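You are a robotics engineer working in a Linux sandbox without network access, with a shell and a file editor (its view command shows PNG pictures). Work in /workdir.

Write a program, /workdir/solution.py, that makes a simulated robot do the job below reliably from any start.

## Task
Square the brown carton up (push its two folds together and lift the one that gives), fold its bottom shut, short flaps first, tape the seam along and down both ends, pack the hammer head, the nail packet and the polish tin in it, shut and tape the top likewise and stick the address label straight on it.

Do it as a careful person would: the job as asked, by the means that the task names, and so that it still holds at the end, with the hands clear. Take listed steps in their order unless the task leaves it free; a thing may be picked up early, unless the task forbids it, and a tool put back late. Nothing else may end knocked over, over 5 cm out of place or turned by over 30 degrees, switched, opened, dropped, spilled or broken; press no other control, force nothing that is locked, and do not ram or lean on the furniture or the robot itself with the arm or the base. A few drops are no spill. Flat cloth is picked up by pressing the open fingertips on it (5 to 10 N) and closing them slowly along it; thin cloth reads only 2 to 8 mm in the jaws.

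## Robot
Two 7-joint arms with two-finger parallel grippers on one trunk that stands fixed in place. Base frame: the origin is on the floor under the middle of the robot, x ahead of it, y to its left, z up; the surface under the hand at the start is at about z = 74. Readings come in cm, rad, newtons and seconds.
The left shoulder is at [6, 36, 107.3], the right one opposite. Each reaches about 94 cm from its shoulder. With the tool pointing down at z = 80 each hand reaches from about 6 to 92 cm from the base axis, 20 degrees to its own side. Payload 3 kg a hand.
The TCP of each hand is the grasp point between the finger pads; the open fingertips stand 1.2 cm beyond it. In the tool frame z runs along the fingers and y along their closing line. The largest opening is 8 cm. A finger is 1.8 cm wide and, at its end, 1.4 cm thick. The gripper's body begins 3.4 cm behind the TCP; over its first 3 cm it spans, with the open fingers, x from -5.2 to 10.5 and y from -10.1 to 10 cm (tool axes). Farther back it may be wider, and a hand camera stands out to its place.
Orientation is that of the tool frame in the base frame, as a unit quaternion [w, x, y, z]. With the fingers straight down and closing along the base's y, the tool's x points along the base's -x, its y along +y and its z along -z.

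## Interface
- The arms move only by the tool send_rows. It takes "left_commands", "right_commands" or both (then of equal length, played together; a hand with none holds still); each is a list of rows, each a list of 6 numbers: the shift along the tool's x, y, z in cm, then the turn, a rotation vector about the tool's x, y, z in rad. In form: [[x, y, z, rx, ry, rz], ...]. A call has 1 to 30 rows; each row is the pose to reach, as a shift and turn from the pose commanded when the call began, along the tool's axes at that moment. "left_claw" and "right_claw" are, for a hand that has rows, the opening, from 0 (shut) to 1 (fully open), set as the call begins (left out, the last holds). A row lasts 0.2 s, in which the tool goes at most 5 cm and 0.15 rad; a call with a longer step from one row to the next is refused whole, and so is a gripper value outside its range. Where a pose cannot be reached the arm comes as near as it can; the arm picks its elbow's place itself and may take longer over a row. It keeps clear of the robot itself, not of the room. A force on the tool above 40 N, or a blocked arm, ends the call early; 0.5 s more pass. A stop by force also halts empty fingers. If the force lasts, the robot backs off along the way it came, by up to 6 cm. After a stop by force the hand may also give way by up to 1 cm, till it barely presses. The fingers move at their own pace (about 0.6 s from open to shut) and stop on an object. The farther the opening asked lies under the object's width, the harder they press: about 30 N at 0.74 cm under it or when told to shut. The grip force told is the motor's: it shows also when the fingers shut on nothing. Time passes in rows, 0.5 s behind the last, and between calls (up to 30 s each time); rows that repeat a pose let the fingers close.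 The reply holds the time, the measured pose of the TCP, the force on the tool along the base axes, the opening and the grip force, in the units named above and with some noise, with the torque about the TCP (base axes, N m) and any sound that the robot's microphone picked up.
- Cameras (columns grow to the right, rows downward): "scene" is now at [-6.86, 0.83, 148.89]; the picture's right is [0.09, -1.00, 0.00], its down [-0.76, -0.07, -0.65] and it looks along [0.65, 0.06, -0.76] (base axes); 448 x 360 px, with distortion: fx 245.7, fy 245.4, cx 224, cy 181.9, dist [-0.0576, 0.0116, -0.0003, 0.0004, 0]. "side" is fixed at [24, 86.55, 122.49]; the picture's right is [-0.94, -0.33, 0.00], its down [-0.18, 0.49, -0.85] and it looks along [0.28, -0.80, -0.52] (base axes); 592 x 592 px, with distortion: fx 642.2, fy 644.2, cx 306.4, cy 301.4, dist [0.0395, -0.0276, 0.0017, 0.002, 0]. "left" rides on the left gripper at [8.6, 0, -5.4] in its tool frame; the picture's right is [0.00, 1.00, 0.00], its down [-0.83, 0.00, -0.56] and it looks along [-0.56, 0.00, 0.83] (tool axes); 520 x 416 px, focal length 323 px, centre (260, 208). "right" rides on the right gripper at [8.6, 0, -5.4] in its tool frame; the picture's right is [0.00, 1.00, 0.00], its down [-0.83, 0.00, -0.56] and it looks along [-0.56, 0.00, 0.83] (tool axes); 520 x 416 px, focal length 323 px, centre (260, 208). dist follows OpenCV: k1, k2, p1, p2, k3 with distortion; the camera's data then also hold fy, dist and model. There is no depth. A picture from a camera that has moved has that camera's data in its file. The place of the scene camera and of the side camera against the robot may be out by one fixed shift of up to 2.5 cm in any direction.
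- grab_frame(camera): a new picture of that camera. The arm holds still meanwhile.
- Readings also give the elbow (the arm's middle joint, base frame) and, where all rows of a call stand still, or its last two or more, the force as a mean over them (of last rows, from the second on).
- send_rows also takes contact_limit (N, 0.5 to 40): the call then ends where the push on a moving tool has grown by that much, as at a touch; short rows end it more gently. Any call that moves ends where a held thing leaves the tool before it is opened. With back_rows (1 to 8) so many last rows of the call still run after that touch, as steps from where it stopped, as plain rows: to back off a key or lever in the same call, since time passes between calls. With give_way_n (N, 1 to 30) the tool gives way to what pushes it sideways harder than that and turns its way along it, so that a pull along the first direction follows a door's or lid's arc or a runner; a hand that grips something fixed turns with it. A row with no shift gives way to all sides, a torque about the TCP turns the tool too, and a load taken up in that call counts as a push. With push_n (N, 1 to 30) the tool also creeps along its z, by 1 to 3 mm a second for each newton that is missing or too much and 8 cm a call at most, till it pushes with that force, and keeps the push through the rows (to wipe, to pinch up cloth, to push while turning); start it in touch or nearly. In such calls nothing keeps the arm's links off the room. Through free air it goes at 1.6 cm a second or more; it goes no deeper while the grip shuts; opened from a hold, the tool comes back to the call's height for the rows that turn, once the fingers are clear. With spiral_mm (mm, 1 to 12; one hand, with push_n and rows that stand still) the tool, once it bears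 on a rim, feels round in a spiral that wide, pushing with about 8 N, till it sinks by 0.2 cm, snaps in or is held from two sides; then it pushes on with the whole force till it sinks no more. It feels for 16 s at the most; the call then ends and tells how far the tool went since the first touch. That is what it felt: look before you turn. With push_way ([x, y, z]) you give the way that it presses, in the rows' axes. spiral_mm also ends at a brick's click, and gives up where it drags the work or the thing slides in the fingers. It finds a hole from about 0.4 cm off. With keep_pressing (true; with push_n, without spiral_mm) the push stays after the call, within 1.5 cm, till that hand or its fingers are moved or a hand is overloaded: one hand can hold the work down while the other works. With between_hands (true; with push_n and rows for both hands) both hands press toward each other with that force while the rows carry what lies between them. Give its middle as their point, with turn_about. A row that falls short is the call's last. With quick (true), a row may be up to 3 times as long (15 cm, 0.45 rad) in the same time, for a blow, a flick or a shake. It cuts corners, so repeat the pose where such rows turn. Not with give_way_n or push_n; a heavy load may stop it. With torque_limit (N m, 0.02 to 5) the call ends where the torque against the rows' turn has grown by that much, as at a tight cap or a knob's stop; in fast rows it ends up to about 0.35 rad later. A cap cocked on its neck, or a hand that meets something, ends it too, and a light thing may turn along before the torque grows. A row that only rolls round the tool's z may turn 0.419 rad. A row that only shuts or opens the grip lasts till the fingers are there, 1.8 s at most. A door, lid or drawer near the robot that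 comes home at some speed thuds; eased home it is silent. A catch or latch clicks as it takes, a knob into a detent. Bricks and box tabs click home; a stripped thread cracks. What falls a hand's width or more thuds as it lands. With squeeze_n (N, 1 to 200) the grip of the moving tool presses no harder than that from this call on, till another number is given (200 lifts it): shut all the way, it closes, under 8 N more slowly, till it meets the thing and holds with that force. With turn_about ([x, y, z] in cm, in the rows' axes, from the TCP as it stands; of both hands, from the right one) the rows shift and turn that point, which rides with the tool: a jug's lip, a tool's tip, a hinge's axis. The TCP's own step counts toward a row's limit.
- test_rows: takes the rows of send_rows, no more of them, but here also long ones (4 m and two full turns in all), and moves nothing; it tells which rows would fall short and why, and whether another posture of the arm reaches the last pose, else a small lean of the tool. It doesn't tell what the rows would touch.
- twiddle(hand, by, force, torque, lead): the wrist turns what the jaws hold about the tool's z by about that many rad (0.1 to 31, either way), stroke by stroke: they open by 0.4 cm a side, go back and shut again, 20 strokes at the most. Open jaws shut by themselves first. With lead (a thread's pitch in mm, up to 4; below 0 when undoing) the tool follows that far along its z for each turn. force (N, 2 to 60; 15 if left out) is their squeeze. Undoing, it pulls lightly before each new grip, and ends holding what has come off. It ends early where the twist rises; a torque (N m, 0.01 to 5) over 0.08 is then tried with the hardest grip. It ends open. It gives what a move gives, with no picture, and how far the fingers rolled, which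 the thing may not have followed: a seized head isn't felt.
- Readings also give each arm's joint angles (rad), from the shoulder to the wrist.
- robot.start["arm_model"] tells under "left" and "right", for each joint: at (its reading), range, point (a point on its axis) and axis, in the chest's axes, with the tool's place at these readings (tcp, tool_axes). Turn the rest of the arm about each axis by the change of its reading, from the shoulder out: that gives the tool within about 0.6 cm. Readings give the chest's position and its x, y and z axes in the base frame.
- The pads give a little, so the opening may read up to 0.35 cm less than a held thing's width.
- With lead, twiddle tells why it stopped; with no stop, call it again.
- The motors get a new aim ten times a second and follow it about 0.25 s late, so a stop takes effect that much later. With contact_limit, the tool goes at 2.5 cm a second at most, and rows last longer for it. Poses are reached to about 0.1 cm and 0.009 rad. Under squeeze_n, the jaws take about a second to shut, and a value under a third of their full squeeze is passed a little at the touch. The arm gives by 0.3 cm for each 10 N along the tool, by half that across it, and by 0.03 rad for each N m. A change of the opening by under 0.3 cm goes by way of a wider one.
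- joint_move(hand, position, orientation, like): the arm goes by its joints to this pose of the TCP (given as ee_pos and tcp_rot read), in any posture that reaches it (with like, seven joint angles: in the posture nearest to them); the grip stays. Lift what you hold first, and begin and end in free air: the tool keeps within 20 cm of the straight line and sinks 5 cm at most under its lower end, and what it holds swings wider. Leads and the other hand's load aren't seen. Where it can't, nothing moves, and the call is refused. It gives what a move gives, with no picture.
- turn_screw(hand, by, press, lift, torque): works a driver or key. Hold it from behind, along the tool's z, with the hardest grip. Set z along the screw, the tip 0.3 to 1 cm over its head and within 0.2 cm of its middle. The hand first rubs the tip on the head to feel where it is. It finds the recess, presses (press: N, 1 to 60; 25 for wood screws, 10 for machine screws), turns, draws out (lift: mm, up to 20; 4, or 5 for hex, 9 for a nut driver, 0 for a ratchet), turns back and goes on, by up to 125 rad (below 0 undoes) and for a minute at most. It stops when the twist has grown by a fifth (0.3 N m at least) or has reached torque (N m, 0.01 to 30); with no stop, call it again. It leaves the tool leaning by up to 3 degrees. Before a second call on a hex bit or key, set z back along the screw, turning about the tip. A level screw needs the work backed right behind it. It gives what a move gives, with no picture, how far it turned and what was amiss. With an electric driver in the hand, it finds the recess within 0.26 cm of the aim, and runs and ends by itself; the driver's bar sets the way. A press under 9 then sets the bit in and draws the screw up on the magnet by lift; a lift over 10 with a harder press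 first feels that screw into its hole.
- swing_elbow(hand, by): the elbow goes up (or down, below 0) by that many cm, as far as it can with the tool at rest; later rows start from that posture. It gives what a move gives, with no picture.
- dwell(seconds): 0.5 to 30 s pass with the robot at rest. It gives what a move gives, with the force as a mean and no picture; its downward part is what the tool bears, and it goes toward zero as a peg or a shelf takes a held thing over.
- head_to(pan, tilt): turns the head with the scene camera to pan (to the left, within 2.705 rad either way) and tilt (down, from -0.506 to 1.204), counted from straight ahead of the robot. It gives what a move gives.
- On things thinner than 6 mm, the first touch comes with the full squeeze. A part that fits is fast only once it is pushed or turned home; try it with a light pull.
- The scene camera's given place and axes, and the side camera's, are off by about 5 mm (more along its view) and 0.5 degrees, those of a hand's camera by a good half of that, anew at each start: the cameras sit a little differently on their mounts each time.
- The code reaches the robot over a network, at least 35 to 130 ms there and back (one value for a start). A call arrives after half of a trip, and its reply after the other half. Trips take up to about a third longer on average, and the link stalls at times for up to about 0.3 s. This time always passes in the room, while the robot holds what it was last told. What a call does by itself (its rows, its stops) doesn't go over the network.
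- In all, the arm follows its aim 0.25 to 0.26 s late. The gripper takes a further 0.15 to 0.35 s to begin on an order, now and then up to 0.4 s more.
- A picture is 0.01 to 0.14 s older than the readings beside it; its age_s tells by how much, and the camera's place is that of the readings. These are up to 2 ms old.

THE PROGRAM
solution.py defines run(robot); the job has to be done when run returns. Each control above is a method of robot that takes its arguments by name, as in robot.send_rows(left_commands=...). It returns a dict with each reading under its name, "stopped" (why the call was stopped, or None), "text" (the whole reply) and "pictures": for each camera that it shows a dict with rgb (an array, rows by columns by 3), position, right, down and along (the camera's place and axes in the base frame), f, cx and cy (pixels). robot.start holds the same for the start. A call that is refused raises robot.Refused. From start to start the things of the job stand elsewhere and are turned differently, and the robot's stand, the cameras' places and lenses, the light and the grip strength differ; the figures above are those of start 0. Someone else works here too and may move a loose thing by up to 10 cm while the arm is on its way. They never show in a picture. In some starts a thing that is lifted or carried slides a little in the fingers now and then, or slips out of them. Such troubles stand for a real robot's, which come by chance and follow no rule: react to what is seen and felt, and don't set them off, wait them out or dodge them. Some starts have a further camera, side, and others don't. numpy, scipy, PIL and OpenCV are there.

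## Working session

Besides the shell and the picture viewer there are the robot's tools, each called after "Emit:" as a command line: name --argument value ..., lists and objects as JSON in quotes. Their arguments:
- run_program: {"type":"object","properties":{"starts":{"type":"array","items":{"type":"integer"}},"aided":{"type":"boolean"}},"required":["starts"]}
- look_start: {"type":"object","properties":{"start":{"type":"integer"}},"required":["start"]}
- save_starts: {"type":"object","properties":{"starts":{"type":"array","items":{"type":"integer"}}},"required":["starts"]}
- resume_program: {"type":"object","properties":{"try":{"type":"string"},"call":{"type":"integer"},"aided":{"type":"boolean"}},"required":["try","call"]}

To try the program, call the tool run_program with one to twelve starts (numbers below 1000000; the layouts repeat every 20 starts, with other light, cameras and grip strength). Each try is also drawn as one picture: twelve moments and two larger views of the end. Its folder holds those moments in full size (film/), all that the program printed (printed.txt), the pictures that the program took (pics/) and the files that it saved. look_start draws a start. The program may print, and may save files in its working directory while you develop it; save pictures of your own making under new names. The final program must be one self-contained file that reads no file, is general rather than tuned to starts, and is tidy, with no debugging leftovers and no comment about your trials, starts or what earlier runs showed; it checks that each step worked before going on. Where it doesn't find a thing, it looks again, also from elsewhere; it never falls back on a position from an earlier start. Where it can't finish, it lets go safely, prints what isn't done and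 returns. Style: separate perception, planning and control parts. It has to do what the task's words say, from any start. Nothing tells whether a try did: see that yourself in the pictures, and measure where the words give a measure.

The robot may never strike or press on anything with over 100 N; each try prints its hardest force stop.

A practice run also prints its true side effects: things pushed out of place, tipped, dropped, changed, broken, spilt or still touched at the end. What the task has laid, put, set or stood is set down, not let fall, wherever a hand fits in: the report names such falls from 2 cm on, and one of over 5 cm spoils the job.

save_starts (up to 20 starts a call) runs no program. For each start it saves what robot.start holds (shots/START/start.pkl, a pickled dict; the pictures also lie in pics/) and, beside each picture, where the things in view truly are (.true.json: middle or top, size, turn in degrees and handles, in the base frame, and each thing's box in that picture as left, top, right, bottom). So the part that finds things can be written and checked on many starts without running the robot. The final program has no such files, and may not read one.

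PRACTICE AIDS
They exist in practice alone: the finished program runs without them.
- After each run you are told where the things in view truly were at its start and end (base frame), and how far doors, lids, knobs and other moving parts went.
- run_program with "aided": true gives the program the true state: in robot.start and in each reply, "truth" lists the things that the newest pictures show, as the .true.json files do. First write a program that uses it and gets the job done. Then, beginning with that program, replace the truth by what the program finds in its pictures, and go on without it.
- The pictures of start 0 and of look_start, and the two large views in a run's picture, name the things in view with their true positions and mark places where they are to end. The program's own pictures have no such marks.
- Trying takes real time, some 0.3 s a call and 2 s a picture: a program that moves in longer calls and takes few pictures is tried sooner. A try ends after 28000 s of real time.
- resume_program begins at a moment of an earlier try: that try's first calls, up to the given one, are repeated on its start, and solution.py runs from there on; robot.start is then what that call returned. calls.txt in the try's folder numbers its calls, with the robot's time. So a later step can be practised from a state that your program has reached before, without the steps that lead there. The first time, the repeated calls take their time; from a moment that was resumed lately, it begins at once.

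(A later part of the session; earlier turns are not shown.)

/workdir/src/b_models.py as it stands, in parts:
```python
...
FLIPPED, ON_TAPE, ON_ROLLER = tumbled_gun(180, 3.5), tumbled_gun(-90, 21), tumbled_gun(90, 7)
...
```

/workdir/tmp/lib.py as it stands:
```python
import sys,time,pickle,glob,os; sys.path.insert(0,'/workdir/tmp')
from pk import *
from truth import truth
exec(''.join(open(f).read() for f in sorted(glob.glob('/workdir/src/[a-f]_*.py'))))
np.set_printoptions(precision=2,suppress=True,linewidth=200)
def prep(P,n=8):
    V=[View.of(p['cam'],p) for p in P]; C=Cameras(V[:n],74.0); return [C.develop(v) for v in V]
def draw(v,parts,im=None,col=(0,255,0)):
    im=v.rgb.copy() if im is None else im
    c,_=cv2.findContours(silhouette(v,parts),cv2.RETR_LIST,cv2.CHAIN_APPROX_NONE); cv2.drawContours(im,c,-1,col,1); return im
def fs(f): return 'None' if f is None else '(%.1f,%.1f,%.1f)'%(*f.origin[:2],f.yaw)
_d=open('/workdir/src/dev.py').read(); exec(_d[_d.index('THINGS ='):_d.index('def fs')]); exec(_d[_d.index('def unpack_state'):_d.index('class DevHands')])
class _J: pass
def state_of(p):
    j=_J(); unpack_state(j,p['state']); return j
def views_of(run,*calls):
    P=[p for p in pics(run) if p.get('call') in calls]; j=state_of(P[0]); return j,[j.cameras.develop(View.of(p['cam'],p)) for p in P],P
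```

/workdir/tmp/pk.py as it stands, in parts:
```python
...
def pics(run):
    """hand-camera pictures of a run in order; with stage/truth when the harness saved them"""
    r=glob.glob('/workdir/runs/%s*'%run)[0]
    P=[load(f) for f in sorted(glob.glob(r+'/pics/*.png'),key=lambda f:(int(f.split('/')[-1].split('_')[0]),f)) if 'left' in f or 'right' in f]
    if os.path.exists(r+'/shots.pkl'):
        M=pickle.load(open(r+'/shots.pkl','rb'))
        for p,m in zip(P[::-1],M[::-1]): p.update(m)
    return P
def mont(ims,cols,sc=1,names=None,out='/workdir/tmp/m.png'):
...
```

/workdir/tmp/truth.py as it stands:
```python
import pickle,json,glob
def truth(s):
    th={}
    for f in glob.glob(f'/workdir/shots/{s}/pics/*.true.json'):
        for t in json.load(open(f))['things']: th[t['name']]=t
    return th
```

Emit:
run_program --starts '[40,41,44,47,52,53]' --aided true

```text
start 40: the program ran to its end; ended at 151 s after 89 calls; force stops 0; side effects: none; picture: runs/069_start40/film.png
truly, at the start (base frame, cm): brown carton middle [51.0, 19.0, 74.2], turned -90.0 degrees; hammer head middle [41.1, 45.2, 75.5], turned -103.0 degrees; brown carton inside top [47.0, 19.0, 81.3], turned -90.0 degrees; nail packet middle [50.7, 35.5, 75.4], turned -49.0 degrees; polish tin middle [45.3, -30.5, 75.6], turned -61.0 degrees; address label middle [61.3, 43.0, 81.5], turned -90.0 degrees; brown carton back top flap middle [59.1, 5.0, 75.1], turned to 0.0 degrees (shut 90.0, open 0.0); red tape gun middle [57.4, -16.6, 76.9], turned 10.0 degrees; brown carton back wall middle [51.0, 5.0, 75.1], turned to 178.0 degrees (shut 90.0, open 0.0); leaflet middle [85.9, 12.0, 87.3], turned -90.0 degrees; brown carton back bottom flap middle [42.9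, 5.0, 75.1], turned to 0.0 degrees (shut 90.0, open 0.0); brown carton front top flap middle [59.1, 19.0, 74.2], turned to 0.0 degrees (shut 90.0, open 0.0); label feeder middle [65.1, 43.0, 77.7], turned -90.0 degrees; brown carton left bottom flap middle [43.3, 22.0, 74.8], turned to 0.0 degrees (shut 90.0, open 0.0); brown carton left top flap middle [58.7, 22.0, 74.8], turned to 0.0 degrees (shut 90.0, open 0.0); brown carton left wall middle [51.0, 22.0, 74.8], turned to 2.0 degrees (shut 90.0, open 0.0)
truly, at the end (base frame, cm): brown carton middle [50.9, 19.3, 74.2], turned -91.0 degrees; hammer head middle [41.1, 45.2, 75.5], turned -103.0 degrees; brown carton inside top [46.9, 19.3, 81.3], turned -91.0 degrees; nail packet middle [50.7, 35.5, 75.4], turned -49.0 degrees; polish tin middle [45.3, -30.5, 75.6], turned -61.0 degrees; address label middle [61.3, 43.0, 81.5], turned -90.0 degrees; red tape gun middle [65.2, -5.1, 78.9], turned -121.0 degrees; brown carton left top flap middle [58.7, 22.1, 74.8], turned to 0.0 degrees (shut 90.0, open 0.0); label feeder middle [65.1, 43.0, 77.7], turned -90.0 degrees; brown carton front top flap middle [59.0, 19.1, 74.2], turned to 0.0 degrees (shut 90.0, open 0.0); leaflet middle [86.4, 12.2, 87.3], turned -89.0 degrees; brown carton left wall middle [50.9, 22.3, 74.8], turned to 2.0 degrees (shut 90.0, open 0.0); brown carton back top flap middle [58.8, 5.1, 75.1], turned to 0.0 degrees (shut 90.0, open 0.0); brown carton left bottom flap middle [43.2, 22.4, 74.8], turned to 0.0 degrees (shut 90.0, open 0.0); brown carton right wall middle [50.6, 2.2, 74.4], turned to 2.0 degrees (shut 90.0, open 0.0); brown carton back wall middle [50.6, 5.3, 75.1], turned to 178.0 degrees (shut 90.0, open 0.0)
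truly, parts that move: brown carton back top flap turns from 90 (shut) to 0 (open) degrees: 0 at the start, 0 to 0 on the way, 0 at the end; brown carton back wall turns from 90 (shut) to 0 (open) degrees: 178 at the start, 178 to 178 on the way, 178 at the end; brown carton back bottom flap turns from 90 (shut) to 0 (open) degrees: 0 at the start, 0 to 0 on the way, 0 at the end; brown carton front top flap turns from 90 (shut) to 0 (open) degrees: 0 at the start, 0 to 0 on the way, 0 at the end; brown carton left bottom flap turns from 90 (shut) to 0 (open) degrees: 0 at the start, 0 to 0 on the way, 0 at the end; brown carton left top flap turns from 90 (shut) to 0 (open) degrees: 0 at the start, 0 to 0 on the way, 0 at the end; brown carton left wall turns from 90 (shut) to 0 (open) degrees: 2 at the start, 2 to 2 on the way, 2 at the end; brown carton front bottom flap turns from 90 (shut) to 0 (open) degrees: 0 at the start, 0 to 0 on the way, 0 at the end
call 89 - the tape gun does not stay in one place

start 41: the program ran to its end; ended at 147 s after 75 calls; force stops 0; side effects: none; picture: runs/069_start41/film.png
truly, at the start (base frame, cm): brown carton middle [53.3, 20.2, 74.2], turned -109.0 degrees; hammer head middle [37.8, 51.4, 75.5], turned 45.0 degrees; brown carton inside top [49.6, 21.5, 81.3], turned -109.0 degrees; nail packet middle [39.7, 41.4, 75.4], turned 92.0 degrees; polish tin middle [43.8, -34.0, 75.6], turned -21.0 degrees; address label middle [56.3, 43.0, 81.5], turned -90.0 degrees; label feeder middle [60.1, 43.0, 77.7], turned -90.0 degrees; brown carton back bottom flap middle [41.1, 9.7, 75.1], turned to 0.0 degrees (shut 90.0, open 0.0); brown carton right bottom flap middle [40.5, 6.7, 74.4], turned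 to -0.0 degrees (shut 90.0, open 0.0); brown carton back wall middle [48.8, 7.0, 75.1], turned to 178.0 degrees (shut 90.0, open 0.0); brown carton back top flap middle [56.5, 4.4, 75.1], turned to 0.0 degrees (shut 90.0, open 0.0); brown carton left bottom flap middle [47.0, 25.6, 74.8], turned to 0.0 degrees (shut 90.0, open 0.0); brown carton front bottom flap middle [45.6, 22.9, 74.2], turned to 0.0 degrees (shut 90.0, open 0.0); red tape gun middle [52.4, -16.6, 76.9], turned 10.0 degrees; brown carton left wall middle [54.3, 23.1, 74.8], turned to 2.0 degrees (shut 90.0, open 0.0); brown carton front top flap middle [61.0, 17.6, 74.2], turned to 0.0 degrees (shut 90.0, open 0.0)
truly, at the end (base frame, cm): brown carton middle [53.2, 21.1, 74.5], turned -108.0 degrees; hammer head middle [37.8, 51.4, 75.5], turned 45.0 degrees; brown carton inside top [49.4, 22.1, 81.7], turned -108.0 degrees; nail packet middle [39.7, 41.4, 75.4], turned 92.0 degrees; polish tin middle [43.8, -34.0, 75.6], turned -21.0 degrees; address label middle [56.3, 43.0, 81.5], turned -90.0 degrees; red tape gun middle [49.4, 0.4, 79.7], turned -89.0 degrees; brown carton left bottom flap middle [46.8, 26.4, 75.3], turned to 0.1 degrees (shut 90.0, open 0.0); brown carton left wall middle [54.2, 24.0, 75.3], turned to 2.0 degrees (shut 90.0, open 0.0); brown carton front bottom flap middle [45.5, 23.7, 74.5], turned to 0.1 degrees (shut 90.0, open 0.0); brown carton left top flap middle [61.5, 21.5, 75.3], turned to 0.1 degrees (shut 90.0, open 0.0); brown carton back bottom flap middle [41.1, 10.4, 74.9], turned to 0.4 degrees (shut 90.0, open 0.0); brown carton back wall middle [48.8, 7.8, 74.9], turned to 178.0 degrees (shut 90.0, open 0.0); brown carton front top flap middle [61.0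, 18.6, 74.5], turned to 0.2 degrees (shut 90.0, open 0.0)
truly, parts that move: brown carton back bottom flap turns from 90 (shut) to 0 (open) degrees: 0 at the start, 0 to 0.4 on the way, 0.4 at the end; brown carton right bottom flap turns from 90 (shut) to 0 (open) degrees: -0 at the start, -0 to -0 on the way, 0 at the end; brown carton back wall turns from 90 (shut) to 0 (open) degrees: 178 at the start, 178 to 178 on the way, 178 at the end; brown carton back top flap turns from 90 (shut) to 0 (open) degrees: 0 at the start, 0 to 0.4 on the way, 0.4 at the end; brown carton left bottom flap turns from 90 (shut) to 0 (open) degrees: 0 at the start, 0 to 0.1 on the way, 0.1 at the end; brown carton front bottom flap turns from 90 (shut) to 0 (open) degrees: 0 at the start, 0 to 0.1 on the way, 0.1 at the end; brown carton left wall turns from 90 (shut) to 0 (open) degrees: 2 at the start, 2 to 2 on the way, 2 at the end; brown carton front top flap turns from 90 (shut) to 0 (open) degrees: 0 at the start, 0 to 0.2 on the way, 0.2 at the end
call 75 - the tape gun is not to be seen

start 44: the program ran to its end; ended at 37 s after 18 calls; force stops 0; side effects: none; picture: runs/069_start44/film.png
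truly, at the start (base frame, cm): hammer head middle [46.4, 55.5, 75.5], turned 118.0 degrees; brown carton inside top [37.9, 13.0, 81.3], turned -60.0 degrees; nail packet middle [44.0, 38.1, 75.4], turned -124.0 degrees; polish tin middle [59.6, -31.9, 75.6], turned 51.0 degrees; address label middle [57.1, 40.0, 81.5], turned -106.0 degrees; label feeder middle [60.7, 38.9, 77.7], turned -106.0 degrees; red tape gun middle [52.4, -16.6, 76.9], turned 10.0 degrees; brown carton right top flap middle [56.4, 4.0, 74.4], turned to -0.0 degrees (shut 90.0, open 0.0); brown carton back top flap middle [55.3, 6.8, 75.1], turned to 0.0 degrees (shut 90.0, open 0.0); brown carton right wall middle [49.7, 0.2, 74.4], turned to 2.0 degrees (shut 90.0, open 0.0); brown carton back wall middle [48.2, 2.8, 75.1], turned to 178.0 degrees (shut 90.0, open 0.0); brown carton right bottom flap middle [42.9, -3.6, 74.4], turned to -0.0 degrees (shut 90.0, open 0.0); brown carton back bottom flap middle [41.1, -1.2, 75.1], turned to 0.0 degrees (shut 90.0, open 0.0); leaflet middle [85.1, 11.6, 87.3], turned -95.0 degrees; brown carton left top flap middle [46.5, 21.4, 74.8], turned to 0.0 degrees (shut 90.0, open 0.0); brown carton front top flap middle [48.4, 19.0, 74.2], turned to 0.0 degrees (shut 90.0, open 0.0)
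truly, at the end (base frame, cm): hammer head middle [46.4, 55.5, 75.5], turned 118.0 degrees; brown carton inside top [37.9, 13.0, 81.3], turned -60.0 degrees; nail packet middle [44.0, 38.1, 75.4], turned -124.0 degrees; polish tin middle [60.4, -34.3, 75.6], turned 42.0 degrees; address label middle [57.1, 40.0, 81.5], turned -106.0 degrees; red tape gun middle [55.0, -26.7, 76.7], turned 32.0 degrees; brown carton right bottom flap middle [42.9, -3.6, 74.4], turned to -0.0 degrees (shut 90.0, open 0.0); brown carton back bottom flap middle [41.1, -1.2, 75.1], turned to 0.0 degrees (shut 90.0, open 0.0); brown carton right wall middle [49.7, 0.2, 74.4], turned to 2.0 degrees (shut 90.0, open 0.0); brown carton back wall middle [48.2, 2.8, 75.1], turned to 178.0 degrees (shut 90.0, open 0.0); brown carton right top flap middle [56.4, 4.0, 74.4], turned to -0.0 degrees (shut 90.0, open 0.0); brown carton back top flap middle [55.3, 6.8, 75.1], turned to 0.0 degrees (shut 90.0, open 0.0); label feeder middle [60.7, 38.9, 77.7], turned -106.0 degrees; leaflet middle [85.1, 11.6, 87.3], turned -95.0 degrees; brown carton left top flap middle [46.5, 21.4, 74.8], turned to 0.0 degrees (shut 90.0, open 0.0); brown carton front top flap middle [48.4, 19.0, 74.2], turned to 0.0 degrees (shut 90.0, open 0.0)
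truly, parts that move: brown carton right top flap turns from 90 (shut) to 0 (open) degrees: -0 at the start, -0 to -0 on the way, -0 at the end; brown carton back top flap turns from 90 (shut) to 0 (open) degrees: 0 at the start, 0 to 0 on the way, 0 at the end; brown carton right wall turns from 90 (shut) to 0 (open) degrees: 2 at the start, 2 to 2 on the way, 2 at the end; brown carton back wall turns from 90 (shut) to 0 (open) degrees: 178 at the start, 178 to 178 on the way, 178 at the end; brown carton right bottom flap turns from 90 (shut) to 0 (open) degrees: -0 at the start, -0 to -0 on the way, -0 at the end; brown carton back bottom flap turns from 90 (shut) to 0 (open) degrees: 0 at the start, 0 to 0 on the way, 0 at the end; brown carton left top flap turns from 90 (shut) to 0 (open) degrees: 0 at the start, 0 to 0 on the way, 0 at the end; brown carton front top flap turns from 90 (shut) to 0 (open) degrees: 0 at the start, 0 to 0 on the way, 0 at the end
call 18 - a move was stopped (stopped in row 10 (right hand): the held thing left the tool; the commanded pose is now the measured one)

start 47: the program ran to its end; ended at 179 s after 104 calls; force stops 0; side effects: none; picture: runs/069_start47/film.png
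truly, at the start (base frame, cm): brown carton middle [44.4, 1.1, 74.2], turned -115.0 degrees; hammer head middle [45.6, 39.5, 75.5], turned 4.0 degrees; brown carton inside top [40.8, 2.8, 81.3], turned -115.0 degrees; nail packet middle [41.5, 25.5, 75.4], turned -142.0 degrees; polish tin middle [39.0, -41.7, 75.6], turned 47.0 degrees; address label middle [57.1, 26.5, 81.5], turned -110.0 degrees; label feeder middle [60.7, 25.2, 77.7], turned -110.0 degrees; red tape gun middle [52.4, -26.6, 76.9], turned 10.0 degrees; leaflet middle [81.4, 9.6, 87.3], turned -89.0 degrees; brown carton back top flap middle [45.8, -15.0, 75.1], turned to 0.0 degrees (shut 90.0, open 0.0); brown carton front top flap middle [51.8, -2.4, 74.2], turned to 0.0 degrees (shut 90.0, open 0.0); brown carton left top flap middle [52.7, 0.5, 74.8], turned to 0.0 degrees (shut 90.0, open 0.0); brown carton left wall middle [45.7, 3.8, 74.8], turned to 2.0 degrees (shut 90.0, open 0.0); brown carton left bottom flap middle [38.7, 7.1, 74.8], turned to 0.0 degrees (shut 90.0, open 0.0); brown carton back wall middle [38.5, -11.6, 75.1], turned to 178.0 degrees (shut 90.0, open 0.0); brown carton front bottom flap middle [37.0, 4.6, 74.2], turned to 0.0 degrees (shut 90.0, open 0.0)
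truly, at the end (base frame, cm): brown carton middle [38.3, 4.5, 74.2], turned -119.0 degrees; hammer head middle [45.6, 39.5, 75.5], turned 4.0 degrees; brown carton inside top [34.8, 6.4, 81.3], turned -119.0 degrees; nail packet middle [41.5, 25.5, 75.4], turned -142.0 degrees; polish tin middle [39.0, -41.7, 75.6], turned 47.0 degrees; address label middle [57.1, 26.5, 81.5], turned -110.0 degrees; red tape gun middle [46.9, -9.0, 78.9], turned -116.0 degrees; label feeder middle [60.7, 25.2, 77.7], turned -110.0 degrees; brown carton back top flap middle [38.6, -11.7, 75.0], turned to 0.3 degrees (shut 90.0, open 0.0); brown carton front top flap middle [45.4, 0.5, 74.2], turned to 0.0 degrees (shut 90.0, open 0.0); brown carton back wall middle [31.5, -7.7, 75.1], turned to 178.0 degrees (shut 90.0, open 0.0); brown carton left top flap middle [46.5, 3.3, 74.8], turned to 0.0 degrees (shut 90.0, open 0.0)
truly, parts that move: brown carton back top flap turns from 90 (shut) to 0 (open) degrees: 0 at the start, 0 to 0.3 on the way, 0.3 at the end; brown carton front top flap turns from 90 (shut) to 0 (open) degrees: 0 at the start, 0 to 0 on the way, 0 at the end; brown carton left top flap turns from 90 (shut) to 0 (open) degrees: 0 at the start, 0 to 0 on the way, 0 at the end; brown carton left wall turns from 90 (shut) to 0 (open) degrees: 2 at the start, 2 to 2 on the way, 2 at the end; brown carton left bottom flap turns from 90 (shut) to 0 (open) degrees: 0 at the start, 0 to 0 on the way, 0 at the end; brown carton back wall turns from 90 (shut) to 0 (open) degrees: 178 at the start, 178 to 178 on the way, 178 at the end; brown carton front bottom flap turns from 90 (shut) to 0 (open) degrees: 0 at the start, 0 to 0 on the way, 0 at the end; brown carton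 back bottom flap turns from 90 (shut) to 0 (open) degrees: 0 at the start, 0 to 0 on the way, 0 at the end
call 104 - the tape gun is not to be seen

start 52: the program ran to its end; ended at 140 s after 74 calls; force stops 0; side effects: none; picture: runs/069_start52/film.png
truly, at the start (base frame, cm): brown carton middle [38.1, 10.9, 74.2], turned -68.0 degrees; hammer head middle [29.8, 37.6, 75.5], turned -22.0 degrees; brown carton inside top [34.5, 9.4, 81.3], turned -68.0 degrees; nail packet middle [40.5, 38.9, 75.4], turned -82.0 degrees; polish tin middle [42.2, -39.0, 75.6], turned -160.0 degrees; address label middle [47.5, 32.0, 81.5], turned -87.0 degrees; red tape gun middle [47.4, -21.6, 76.9], turned 10.0 degrees; brown carton back top flap middle [50.9, 1.0, 75.1], turned to 0.0 degrees (shut 90.0, open 0.0); brown carton back wall middle [43.4, -2.1, 75.1], turned to 178.0 degrees (shut 90.0, open 0.0); leaflet middle [75.1, -0.9, 87.3], turned -89.0 degrees; brown carton back bottom flap middle [35.8, -5.1, 75.1], turned to 0.0 degrees (shut 90.0, open 0.0); label feeder middle [51.3, 32.2, 77.7], turned -87.0 degrees; brown carton front top flap middle [45.7, 13.9, 74.2], turned to 0.0 degrees (shut 90.0, open 0.0); brown carton left top flap middle [44.2, 16.6, 74.8], turned to 0.0 degrees (shut 90.0, open 0.0); brown carton left wall middle [37.0, 13.7, 74.8], turned to 2.0 degrees (shut 90.0, open 0.0); brown carton front bottom flap middle [30.6, 7.9, 74.2], turned to 0.0 degrees (shut 90.0, open 0.0)
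truly, at the end (base frame, cm): brown carton middle [37.1, 12.9, 74.5], turned -66.0 degrees; hammer head middle [29.8, 37.6, 75.5], turned -22.0 degrees; brown carton inside top [33.6, 11.0, 81.7], turned -66.0 degrees; nail packet middle [40.5, 38.9, 75.4], turned -82.0 degrees; polish tin middle [42.2, -39.0, 75.6], turned -160.0 degrees; address label middle [47.5, 32.0, 81.5], turned -87.0 degrees; red tape gun middle [51.3, -6.8, 77.3], turned -44.0 degrees; label feeder middle [51.3, 32.2, 77.7], turned -87.0 degrees; brown carton left top flap middle [43.0, 18.7, 75.3], turned to 0.0 degrees (shut 90.0, open 0.0); brown carton front top flap middle [44.6, 16.1, 74.5], turned to 0.2 degrees (shut 90.0, open 0.0); brown carton left wall middle [35.9, 15.6, 75.3], turned to 2.0 degrees (shut 90.0, open 0.0); brown carton back wall middle [42.8, 0.0, 74.9], turned to 178.0 degrees (shut 90.0, open 0.0); brown carton back bottom flap middle [35.3, -3.2, 74.9], turned to 0.0 degrees (shut 90.0, open 0.0); brown carton back top flap middle [50.2, 3.3, 74.9], turned to 0.2 degrees (shut 90.0, open 0.0)
truly, parts that move: brown carton back top flap turns from 90 (shut) to 0 (open) degrees: 0 at the start, 0 to 0.5 on the way, 0.2 at the end; brown carton back wall turns from 90 (shut) to 0 (open) degrees: 178 at the start, 178 to 178 on the way, 178 at the end; brown carton back bottom flap turns from 90 (shut) to 0 (open) degrees: 0 at the start, 0 to 0 on the way, 0 at the end; brown carton front top flap turns from 90 (shut) to 0 (open) degrees: 0 at the start, 0 to 0.2 on the way, 0.2 at the end; brown carton left top flap turns from 90 (shut) to 0 (open) degrees: 0 at the start, 0 to 0 on the way, 0 at the end; brown carton left wall turns from 90 (shut) to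 0 (open) degrees: 2 at the start, 2 to 2 on the way, 2 at the end; brown carton front bottom flap turns from 90 (shut) to 0 (open) degrees: 0 at the start, 0 to 0.1 on the way, 0.1 at the end; brown carton left bottom flap turns from 90 (shut) to 0 (open) degrees: 0 at the start, 0 to 0 on the way, 0 at the end
call 74 - the tape gun is not to be seen

start 53: the program ran to its end; ended at 211 s after 111 calls; force stops 0; side effects: none; picture: runs/069_start53/film.png
truly, at the start (base frame, cm): brown carton middle [43.8, 7.4, 74.2], turned -115.0 degrees; hammer head middle [30.0, 27.4, 75.5], turned 92.0 degrees; brown carton inside top [40.2, 9.0, 81.3], turned -115.0 degrees; nail packet middle [33.5, 43.0, 75.4], turned -155.0 degrees; polish tin middle [26.4, -21.0, 75.6], turned -164.0 degrees; address label middle [46.4, 30.8, 81.5], turned -84.0 degrees; brown carton back top flap middle [45.3, -8.7, 75.1], turned to 0.0 degrees (shut 90.0, open 0.0); label feeder middle [50.2, 31.2, 77.7], turned -84.0 degrees; brown carton back wall middle [37.9, -5.3, 75.1], turned to 178.0 degrees (shut 90.0, open 0.0); brown carton front top flap middle [51.1, 4.0, 74.2], turned to 0.0 degrees (shut 90.0, open 0.0); brown carton left top flap middle [52.0, 6.9, 74.8], turned to 0.0 degrees (shut 90.0, open 0.0); red tape gun middle [47.4, -26.6, 76.9], turned 10.0 degrees; brown carton left wall middle [45.0, 10.1, 74.8], turned to 2.0 degrees (shut 90.0, open 0.0); brown carton back bottom flap middle [30.5, -1.9, 75.1], turned to 0.0 degrees (shut 90.0, open 0.0); brown carton front bottom flap middle [36.4, 10.8, 74.2], turned to 0.0 degrees (shut 90.0, open 0.0); brown carton left bottom flap middle [38.0, 13.4, 74.8], turned to 0.0 degrees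 (shut 90.0, open 0.0)
truly, at the end (base frame, cm): brown carton middle [43.4, 7.8, 74.2], turned -114.0 degrees; hammer head middle [30.0, 27.4, 75.5], turned 92.0 degrees; brown carton inside top [39.8, 9.4, 81.3], turned -114.0 degrees; nail packet middle [33.5, 43.0, 75.4], turned -155.0 degrees; polish tin middle [26.4, -21.0, 75.6], turned -164.0 degrees; address label middle [46.4, 30.8, 81.5], turned -84.0 degrees; leaflet middle [77.1, -5.7, 87.3], turned -93.0 degrees; label feeder middle [50.2, 31.2, 77.7], turned -84.0 degrees; red tape gun middle [51.9, -17.9, 76.9], turned -85.0 degrees; brown carton back top flap middle [45.1, -8.3, 75.0], turned to 0.6 degrees (shut 90.0, open 0.0); brown carton left top flap middle [51.7, 7.4, 74.8], turned to -0.0 degrees (shut 90.0, open 0.0); brown carton front top flap middle [50.8, 4.5, 74.2], turned to 0.3 degrees (shut 90.0, open 0.0)
truly, parts that move: brown carton back top flap turns from 90 (shut) to 0 (open) degrees: 0 at the start, 0 to 0.8 on the way, 0.6 at the end; brown carton back wall turns from 90 (shut) to 0 (open) degrees: 178 at the start, 178 to 178 on the way, 178 at the end; brown carton front top flap turns from 90 (shut) to 0 (open) degrees: 0 at the start, 0 to 0.3 on the way, 0.3 at the end; brown carton left top flap turns from 90 (shut) to 0 (open) degrees: 0 at the start, 0 to 0 on the way, -0 at the end; brown carton left wall turns from 90 (shut) to 0 (open) degrees: 2 at the start, 2 to 2 on the way, 2 at the end; brown carton back bottom flap turns from 90 (shut) to 0 (open) degrees: 0 at the start, 0 to 0 on the way, 0 at the end; brown carton front bottom flap turns from 90 (shut) to 0 (open) degrees: 0 at the start, 0 to 0.1 on the way, 0.1 at the end; brown carton left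 bottom flap turns from 90 (shut) to 0 (open) degrees: 0 at the start, 0 to 0 on the way, -0 at the end
call 111 - the tape gun does not stay in one place
```

```bash
cd /workdir; for s in 40 41 44 47 52 53; do echo "#### $s"; grep -E "GUN|DROPPED|TROUBLE|found tape" runs/069_start$s/log.txt | cut -c1-230; done
```

```text
#### 40
   found tape gun (57.5,-16.6,10.1) [([57.4, -16.6], 10.0, 0)]
   found tape gun (57.6,-16.6,10.2) [([57.4, -16.6], 10.0, 0)]
   DROPPED
   GUN (2, '(67.7,-9.1,-115.6)') [4774, 7556, 6024, 224, 5237, 13240, 4964, 8519] [1.45, 1.03] true [68.7, -6.6, 78.9] -116.0 90
   found tape gun (67.1,-9.9,-117.7) [([68.7, -6.6], -116.0, 90)]
   GUN (2, '(63.8,-7.5,-121.2)') [4247, 1711, 5269, 6685, 4326, 17788, 4045, 7955] [1.5, 1.13] true [65.2, -5.1, 78.9] -121.0 90
   found tape gun (50.8,2.8,164.1) [([65.2, -5.1], -121.0, 90)]
   found tape gun None [([65.2, -5.1], -121.0, 90)]
   found tape gun (63.7,-7.6,-121.4) [([65.2, -5.1], -121.0, 90)]
   found tape gun (51.0,3.6,160.9) [([65.2, -5.1], -121.0, 90)]
   found tape gun None [([65.2, -5.1], -121.0, 90)]
   found tape gun (63.9,-7.5,-120.4) [([65.2, -5.1], -121.0, 90)]
   TROUBLE the tape gun does not stay in one place ['drop_practice', 'right_gun', 'drag', 'approach']
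#### 41
   found tape gun (52.3,-16.7,10.1) [([52.4, -16.6], 10.0, 0)]
   found tape gun (52.4,-16.6,10.3) [([52.4, -16.6], 10.0, 0)]
   DROPPED
   GUN (0, '(38.9,-5.4,-97.5)') [15352, 29832, 10110, 20369, 13333, 21029, 15761, 22566] [1.5, 1.34] true [39.1, -5.3, 76.9] -97.0 0
   found tape gun (39.0,-5.4,-96.7) [([39.1, -5.3], -97.0, 0)]
   found tape gun (34.0,-5.4,-96.0) [([34.1, -5.4], -96.0, 0)]
   found tape gun (34.1,-5.5,-96.0) [([34.1, -5.4], -96.0, 0)]
   DROPPED
   GUN None [0, 0, 0, -4279, 0, 0, 0, -4769] [0.0, 0.0] true [49.4, 0.4, 79.7] -89.0 88
   TROUBLE the tape gun is not to be seen ['drop_practice', 'right_gun', 'look_for_gun', 'look_for_gun']
#### 44
   found tape gun (52.3,-16.5,10.2) [([52.4, -16.6], 10.0, 0)]
   found tape gun (52.4,-16.5,10.2) [([52.4, -16.6], 10.0, 0)]
   TROUBLE a move was stopped (stopped in row 10 (right hand): the held thing left the tool; the commanded pose is now the measured one) ['drop_practice', 'travel', 'move', 'move']
#### 47
   found tape gun (52.4,-26.5,10.3) [([52.4, -26.6], 10.0, 0)]
   found tape gun (52.4,-26.5,10.2) [([52.4, -26.6], 10.0, 0)]
   DROPPED
   GUN (2, '(57.0,-17.6,-113.5)') [22, 14034, 3277, 16709, 945, 33927, 1732, 25265] [1.66, 1.25] true [58.3, -14.3, 78.9] -114.0 90
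   found tape gun (57.2,-17.0,-113.6) [([58.3, -14.3], -114.0, 90)]
   GUN (2, '(50.7,-14.8,-117.0)') [224, 15609, -18719, 18916, -1490, 24876, -11297, 20920] [1.72, 1.44] true [52.3, -11.6, 78.9] -115.0 90
   found tape gun None [([52.3, -11.6], -115.0, 90)]
   found tape gun (50.8,-14.8,-116.5) [([52.3, -11.6], -115.0, 90)]
   found tape gun (50.8,-15.0,-116.9) [([52.3, -11.6], -115.0, 90)]
   GUN None [909, 0, 0, 0, 0, 0, 0, 0] [0.41, 0.82] true [46.9, -9.0, 78.9] -116.0 90
   TROUBLE the tape gun is not to be seen ['drop_practice', 'right_gun', 'look_for_gun', 'look_for_gun']
#### 52
   found tape gun (47.3,-21.6,10.3) [([47.4, -21.6], 10.0, 0)]
   found tape gun (47.4,-21.6,10.3) [([47.4, -21.6], 10.0, 0)]
   DROPPED
   GUN (0, '(47.0,-14.8,-136.4)') [-11123, 24451, 0, 9344, -12194, 9812, 0, 12403] [1.58, 1.38] true [46.9, -14.9, 76.9] -137.0 0
   found tape gun (46.9,-14.9,-137.1) [([46.9, -14.9], -137.0, 0)]
   found tape gun (48.0,-19.5,-136.8) [([48.1, -19.6], -137.0, 0)]
   found tape gun (48.1,-19.6,-136.8) [([48.1, -19.6], -137.0, 0)]
   DROPPED
   GUN None [-25880, 0, -106, 0, -35254, 0, -31512, -8497] [0.83, 0.83] true [51.3, -6.8, 77.3] -44.0 177
   TROUBLE the tape gun is not to be seen ['drop_practice', 'right_gun', 'look_for_gun', 'look_for_gun']
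#### 53
   found tape gun (47.3,-26.6,10.2) [([47.4, -26.6], 10.0, 0)]
   found tape gun (47.4,-26.6,10.2) [([47.4, -26.6], 10.0, 0)]
   DROPPED
   GUN (0, '(52.7,-10.4,-147.2)') [11023, 39528, 13819, 20424, 12355, 23722, 10875, 23188] [1.66, 1.61] true [52.5, -10.5, 77.4] -147.0 9
   found tape gun (52.5,-10.8,-146.0) [([52.5, -10.5], -147.0, 9)]
   DROPPED
   GUN (1, '(51.1,-21.6,-86.4)') [10419, 20297, 7501, 45778, 5118, 30289, 9638, 34118] [1.39, 1.52] true [51.9, -17.9, 76.9] -85.0 180
   found tape gun None [([51.9, -17.9], -85.0, 180)]
   found tape gun (51.2,-21.4,-86.0) [([51.9, -17.9], -85.0, 180)]
   found tape gun None [([51.9, -17.9], -85.0, 180)]
   found tape gun (51.2,-21.3,-86.2) [([51.9, -17.9], -85.0, 180)]
   found tape gun None [([51.9, -17.9], -85.0, 180)]
   found tape gun (51.2,-21.4,-86.1) [([51.9, -17.9], -85.0, 180)]
   found tape gun None [([51.9, -17.9], -85.0, 180)]
   found tape gun (51.2,-21.4,-86.2) [([51.9, -17.9], -85.0, 180)]
   TROUBLE the tape gun does not stay in one place ['drop_practice', 'right_gun', 'turn_gun_over', 'pick_up', 'approach', 'plan', 'clear_away', 'drag', 'approach']
```

```bash
cd /workdir; python - <<'E'
import sys; sys.path.insert(0,'tmp')
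from pk import *
ims=[];names=[]
for s in (40,41,44,47,52,53):
    P=pics('069_start%d'%s)
    for p in P[-3:-1]+P[-7:-6]:
        ims.append(p['rgb']); names.append('%d %s %s'%(s,p.get('call'),p['cam']))
mont(ims,6,0.55,names)
E
```

```text
(no output)
```

View /workdir/tmp/m.png

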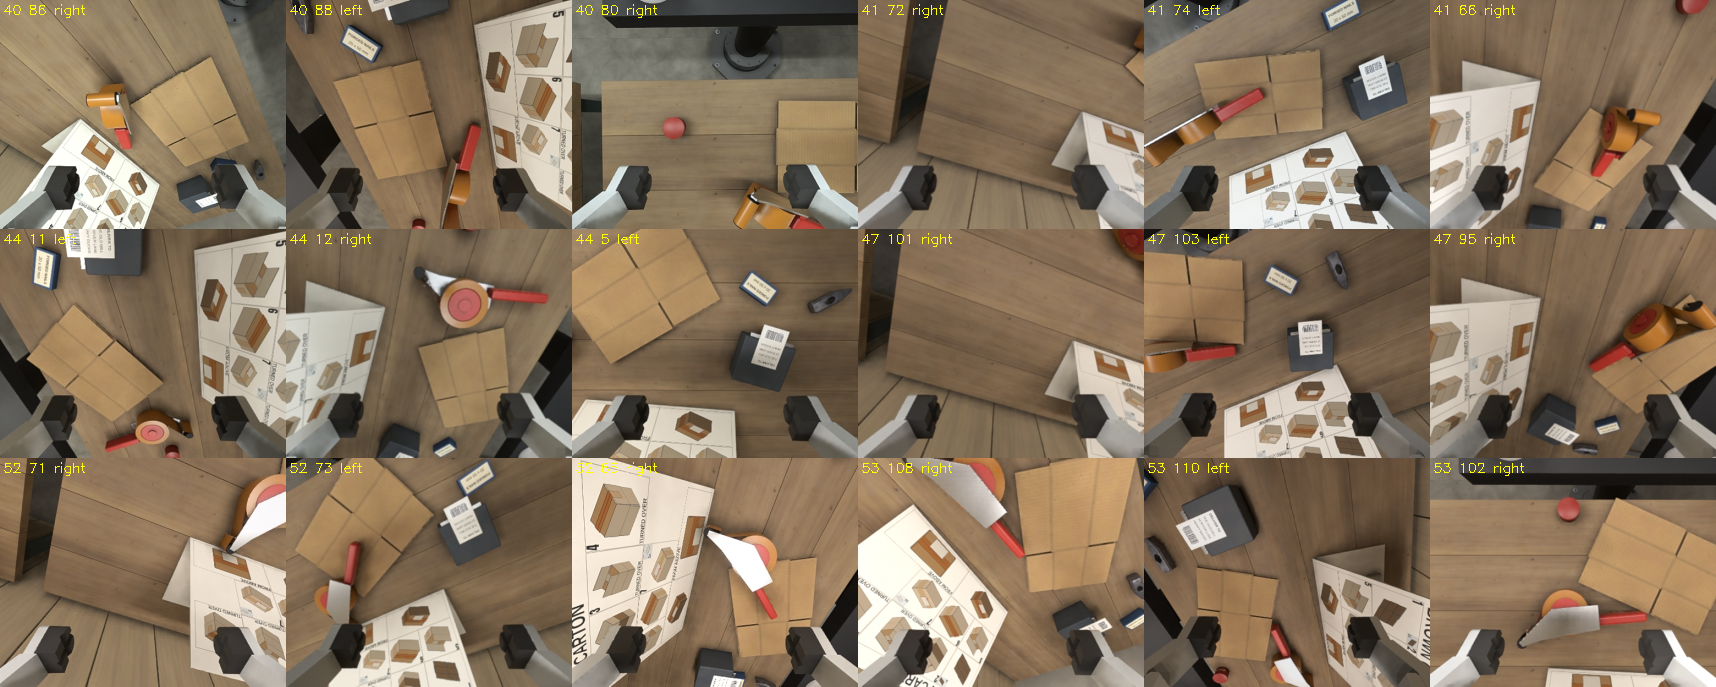

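```bash
cd /workdir; grep -H -B2 "held thing left" runs/*/log.txt | grep -v TROUBLE | grep -v picture | sed -E 's/runs\///; s/\/log.txt//; s/the commanded pose.*//; s/stopped in //; s/the held thing left the tool;/SLIP/' | grep -E "SLIP|send" | cut -c1-190 | tail -60; python - <<'E'
import sys; sys.path.insert(0,'/workdir/tmp')
from lib import *
for p in (FLIPPED,ON_TAPE,ON_ROLLER):
    print(p.size,[ (q.min(0),q.max(0)) for q in p.bulk])
E
```

```text
050_start5-90 s6 send c  L[-7.1 1. 17.6] F[-2.1 0.8 16.9] T0.13 w6.35 R[ 0.5 -30.9  2.6] F[0.6 -0.4 0.1] T0.02 w4.78  
050_start5-91 s6 send   L[-7.1 1. 17.6] F[-1.8 -0.1 18.7] T0.20 w6.35 R[ 0.4 -30.9  2.6] F[-1.2 -0.1 6.1] T0.40 w2.20  
050_start5:92 s6 send   L[-7.1 1. 17.6] F[-1.6 -0.1 18.7] T0.15 w6.35 R[ 0.6 -31.  28.8] F[-0.3 0.3 -0.1] T0.04 w0.00 row 8 (right hand): SLIP 
055_start30-111 s6 send c  L[-7.  1.6 17.7] F[-2.3 -0.1 17.4] T0.20 w6.44 R[ 7.7 -36.6  2.8] F[0.3 -0.6 0. ] T0.04 w4.79  
055_start30-112 s6 send   L[-7.  1.6 17.7] F[-1.7 -0. 18. ] T0.20 w6.44 R[ 7.7 -36.6  2.8] F[-2.4 0.5 5.7] T0.41 w2.20  
055_start30:113 s6 send   L[-7.  1.6 17.7] F[1.2 -0. 14.4] T0.19 w6.44 R[ 7.4 -36.5 25.7] F[-0.2 0.6 2. ] T0.06 w0.00 row 8 (right hand): SLIP 
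055_start30-152 s6 send   L[0.2 6.1 17.7] F[0.3 -0.7 19. ] T0.31 w6.45 R[-20.7  0.  28.6] F[-6.6 -0.4 -1.9] T0.95 w2.22  ['heard: snap']
055_start30-153 s6 send   L[0.2 6.1 17.7] F[1.8 -0.9 15.1] T0.22 w6.42 R[1.1 -4.1 38. ] F[0.6 0.2 -3.9] T0.19 w2.21  
055_start30:154 s6 send   L[0.1 6.2 17.7] F[1.3 -1. 15.3] T0.29 w6.42 R[ 7.5 -36.7  4.9] F[0.3 -0.  0.7] T0.05 w0.01 row 22 (right hand): SLIP 
060_start80-122 s6 send   L[-0.1 6.2 17.7] F[-3.4 1.2 16.7] T0.32 w6.36 R[-6.4 0. 41.8] F[0.9 -0.5 -4.2] T0.25 w2.19  
060_start80:123 s6 send   L[0.  6.2 17.7] F[-3.1 2.4 16.2] T0.10 w6.36 R[-2.8 -23.  26.4] F[-0.3 -0.4 0.2] T0.04 w0.00 row 12 (right hand): SLIP 
060_start90-118 s6 send   L[-7.3 1.5 17.6] F[-4.5 -0.9 18. ] T0.21 w6.34 R[ 7.7 -36.7  2.9] F[-0.6 0.3 0.7] T0.22 w2.16  
060_start90-119 s6 send   L[-7.3 1.5 17.6] F[-3.2 -0.4 17. ] T0.24 w6.34 R[ 0.5 -36.2 29.4] F[0.3 -0.3 -3.6] T0.30 w2.16  
060_start90:120 s6 send   L[-7.3 1.5 17.6] F[-2.9 -0.5 16.5] T0.23 w6.34 R[ 6.8 -27.1 32.6] F[-0.7 0.1 -0.9] T0.07 w0.00 row 9 (right hand): SLIP 
064_start80-165 s6 send c  L[0.  4. 17.7] F[-0.4 0.3 16.8] T0.16 w6.38 R[ 6.1 -32.8  3. ] F[-0.4 0.4 0.4] T0.04 w4.56  
064_start80-166 s6 send   L[0.  4. 17.7] F[0.1 0.5 17.5] T0.14 w6.38 R[ 6.1 -32.7  3.1] F[0.3 0.3 3.4] T0.16 w2.18  
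064_start80:167 s6 send   L[0.1 4. 17.7] F[0.2 -0.2 16.5] T0.16 w6.38 R[ 5.2 -33.1 29.3] F[0.7 0.1 0.1] T0.01 w0.01 row 11 (right hand): SLIP 
066_start80-101 s6 send c  L[-7.  1.3 17.7] F[-3.6 -0.9 16.1] T0.21 w6.31 R[-2.7 -30.7  2. ] F[0.2 0.1 -0.1] T0.04 w4.58  
066_start80-102 s6 send   L[-7.  1.3 17.7] F[-3.5 -0.2 15.4] T0.21 w6.31 R[-2.8 -30.7  2. ] F[0.2 -0.8 -0.1] T0.12 w2.22  
066_start80:103 s6 send   L[-6.9 1.3 17.7] F[0.9 -0.3 14.7] T0.22 w6.34 R[-2.5 -30.7 24.8] F[-1.9 -1.1 1.5] T0.10 w0.00 row 8 (right hand): SLIP 
067_start107-115 s6 send   L[-7.  0.8 17.6] F[-1.9 -1.1 17.4] T0.29 w6.39 R[ 3. -47.4  2.2] F[-1.3 -1.7 -0.1] T0.21 w2.19  
067_start107-116 s6 send   L[-7.  0.8 17.6] F[-0.9 -1. 17. ] T0.28 w6.39 R[-4.1 -32.5 29.3] F[0.6 0.6 -2.8] T0.28 w2.19  
067_start107:117 s6 send   L[-6.9 0.8 17.6] F[-5.  1.4 18.4] T0.27 w6.42 R[ 6.9 -21.  34.2] F[1.4 0.4 -0.3] T0.14 w0.00 row 12 (right hand): SLIP 
067_start109-277 s13 send   L[-7.2 0.4 10.7] F[-3.1 0.8 17.5] T0.19 w6.37 R[-8.1 -32.9  2.1] F[-0.4 -2.  5.1] T0.28 w2.21  
067_start109-278 s13 send   L[-7.2 0.4 10.7] F[-3.1 0.4 18. ] T0.18 w6.37 R[-8.3 -33.1 22.4] F[-0.1 1.1 -4. ] T0.23 w2.21  
067_start109:279 s13 send   L[-7.2 0.4 10.7] F[-3.4 -0.2 16.3] T0.22 w6.41 R[ 0. -25.6 25.4] F[-0.2 0.4 -1.1] T0.08 w0.03 row 8 (right hand): SLIP 
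067_start111-115 s6 send c  L[-6.9 0.8 17.6] F[-3.2 0.3 18.7] T0.22 w6.32 R[-7.9 -36.7  2.3] F[0.1 0.3 -0.8] T0.03 w4.61  
067_start111-116 s6 send   L[-6.9 0.8 17.6] F[-1.8 0.5 17.2] T0.16 w6.32 R[-7.9 -36.8  2.4] F[-1.1 -3.  6.8] T0.21 w2.18  
067_start111:117 s6 send   L[-6.9 0.8 17.6] F[-2.1 1.5 16.8] T0.18 w6.30 R[-6.2 -33.7 29.4] F[0. 0. 0.] T0.02 w0.01 row 11 (right hand): SLIP 
069_start44-16 s1 send c  R[48.8 -18.9  2.2] F[-0.3 0.3 0.6] T0.06 w4.60  
069_start44-17 s1 send   R[48.8 -18.9  2.2] F[-0.9 -2.1 0.5] T0.44 w2.19  
069_start44:18 s1 send   R[48.6 -18.9 26. ] F[0.5 0.5 -0.2] T0.06 w0.00 row 10 (right hand): SLIP 
[24.53 10.7   5.64] [(array([-19.04,   1.6 ,   0.36]), array([-6.11,  3.7 ,  3.64])), (array([-5.49, -5.35,  0.  ]), array([5.49, 5.35, 5.64])), (array([-7.37, -1.55,  4.88]), array([4.64, 4.45, 6.11])), (array([4.61, 1.95, 0.32]), array([11.85,  7.25,  6.53]))]
[24.38  5.   10.64] [(array([-19.06,  -1.2 ,   0.01]), array([-6.36,  1.3 ,  6.55])), (array([-5.32, -2.5 ,  0.  ]), array([ 5.32,  2.5 , 10.64])), (array([-8.32, -3.  ,  1.29]), array([ 5.04, -2.5 , 11.2 ])), (array([ 1.88, -3.  ,  8.86]), array([10.22,  2.8 , 16.28]))]
[23.97  5.   11.3 ] [(array([-18.66,  -1.3 ,   0.  ]), array([-5.7 ,  1.2 ,  3.64])), (array([-5.31, -2.5 ,  0.68]), array([ 5.31,  2.5 , 11.3 ])), (array([-7.34,  2.5 ,  0.69]), array([5.31, 3.  , 8.11])), (array([ 5.  , -2.8 , -0.62]), array([12.5 ,  3.  ,  5.48]))]
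```

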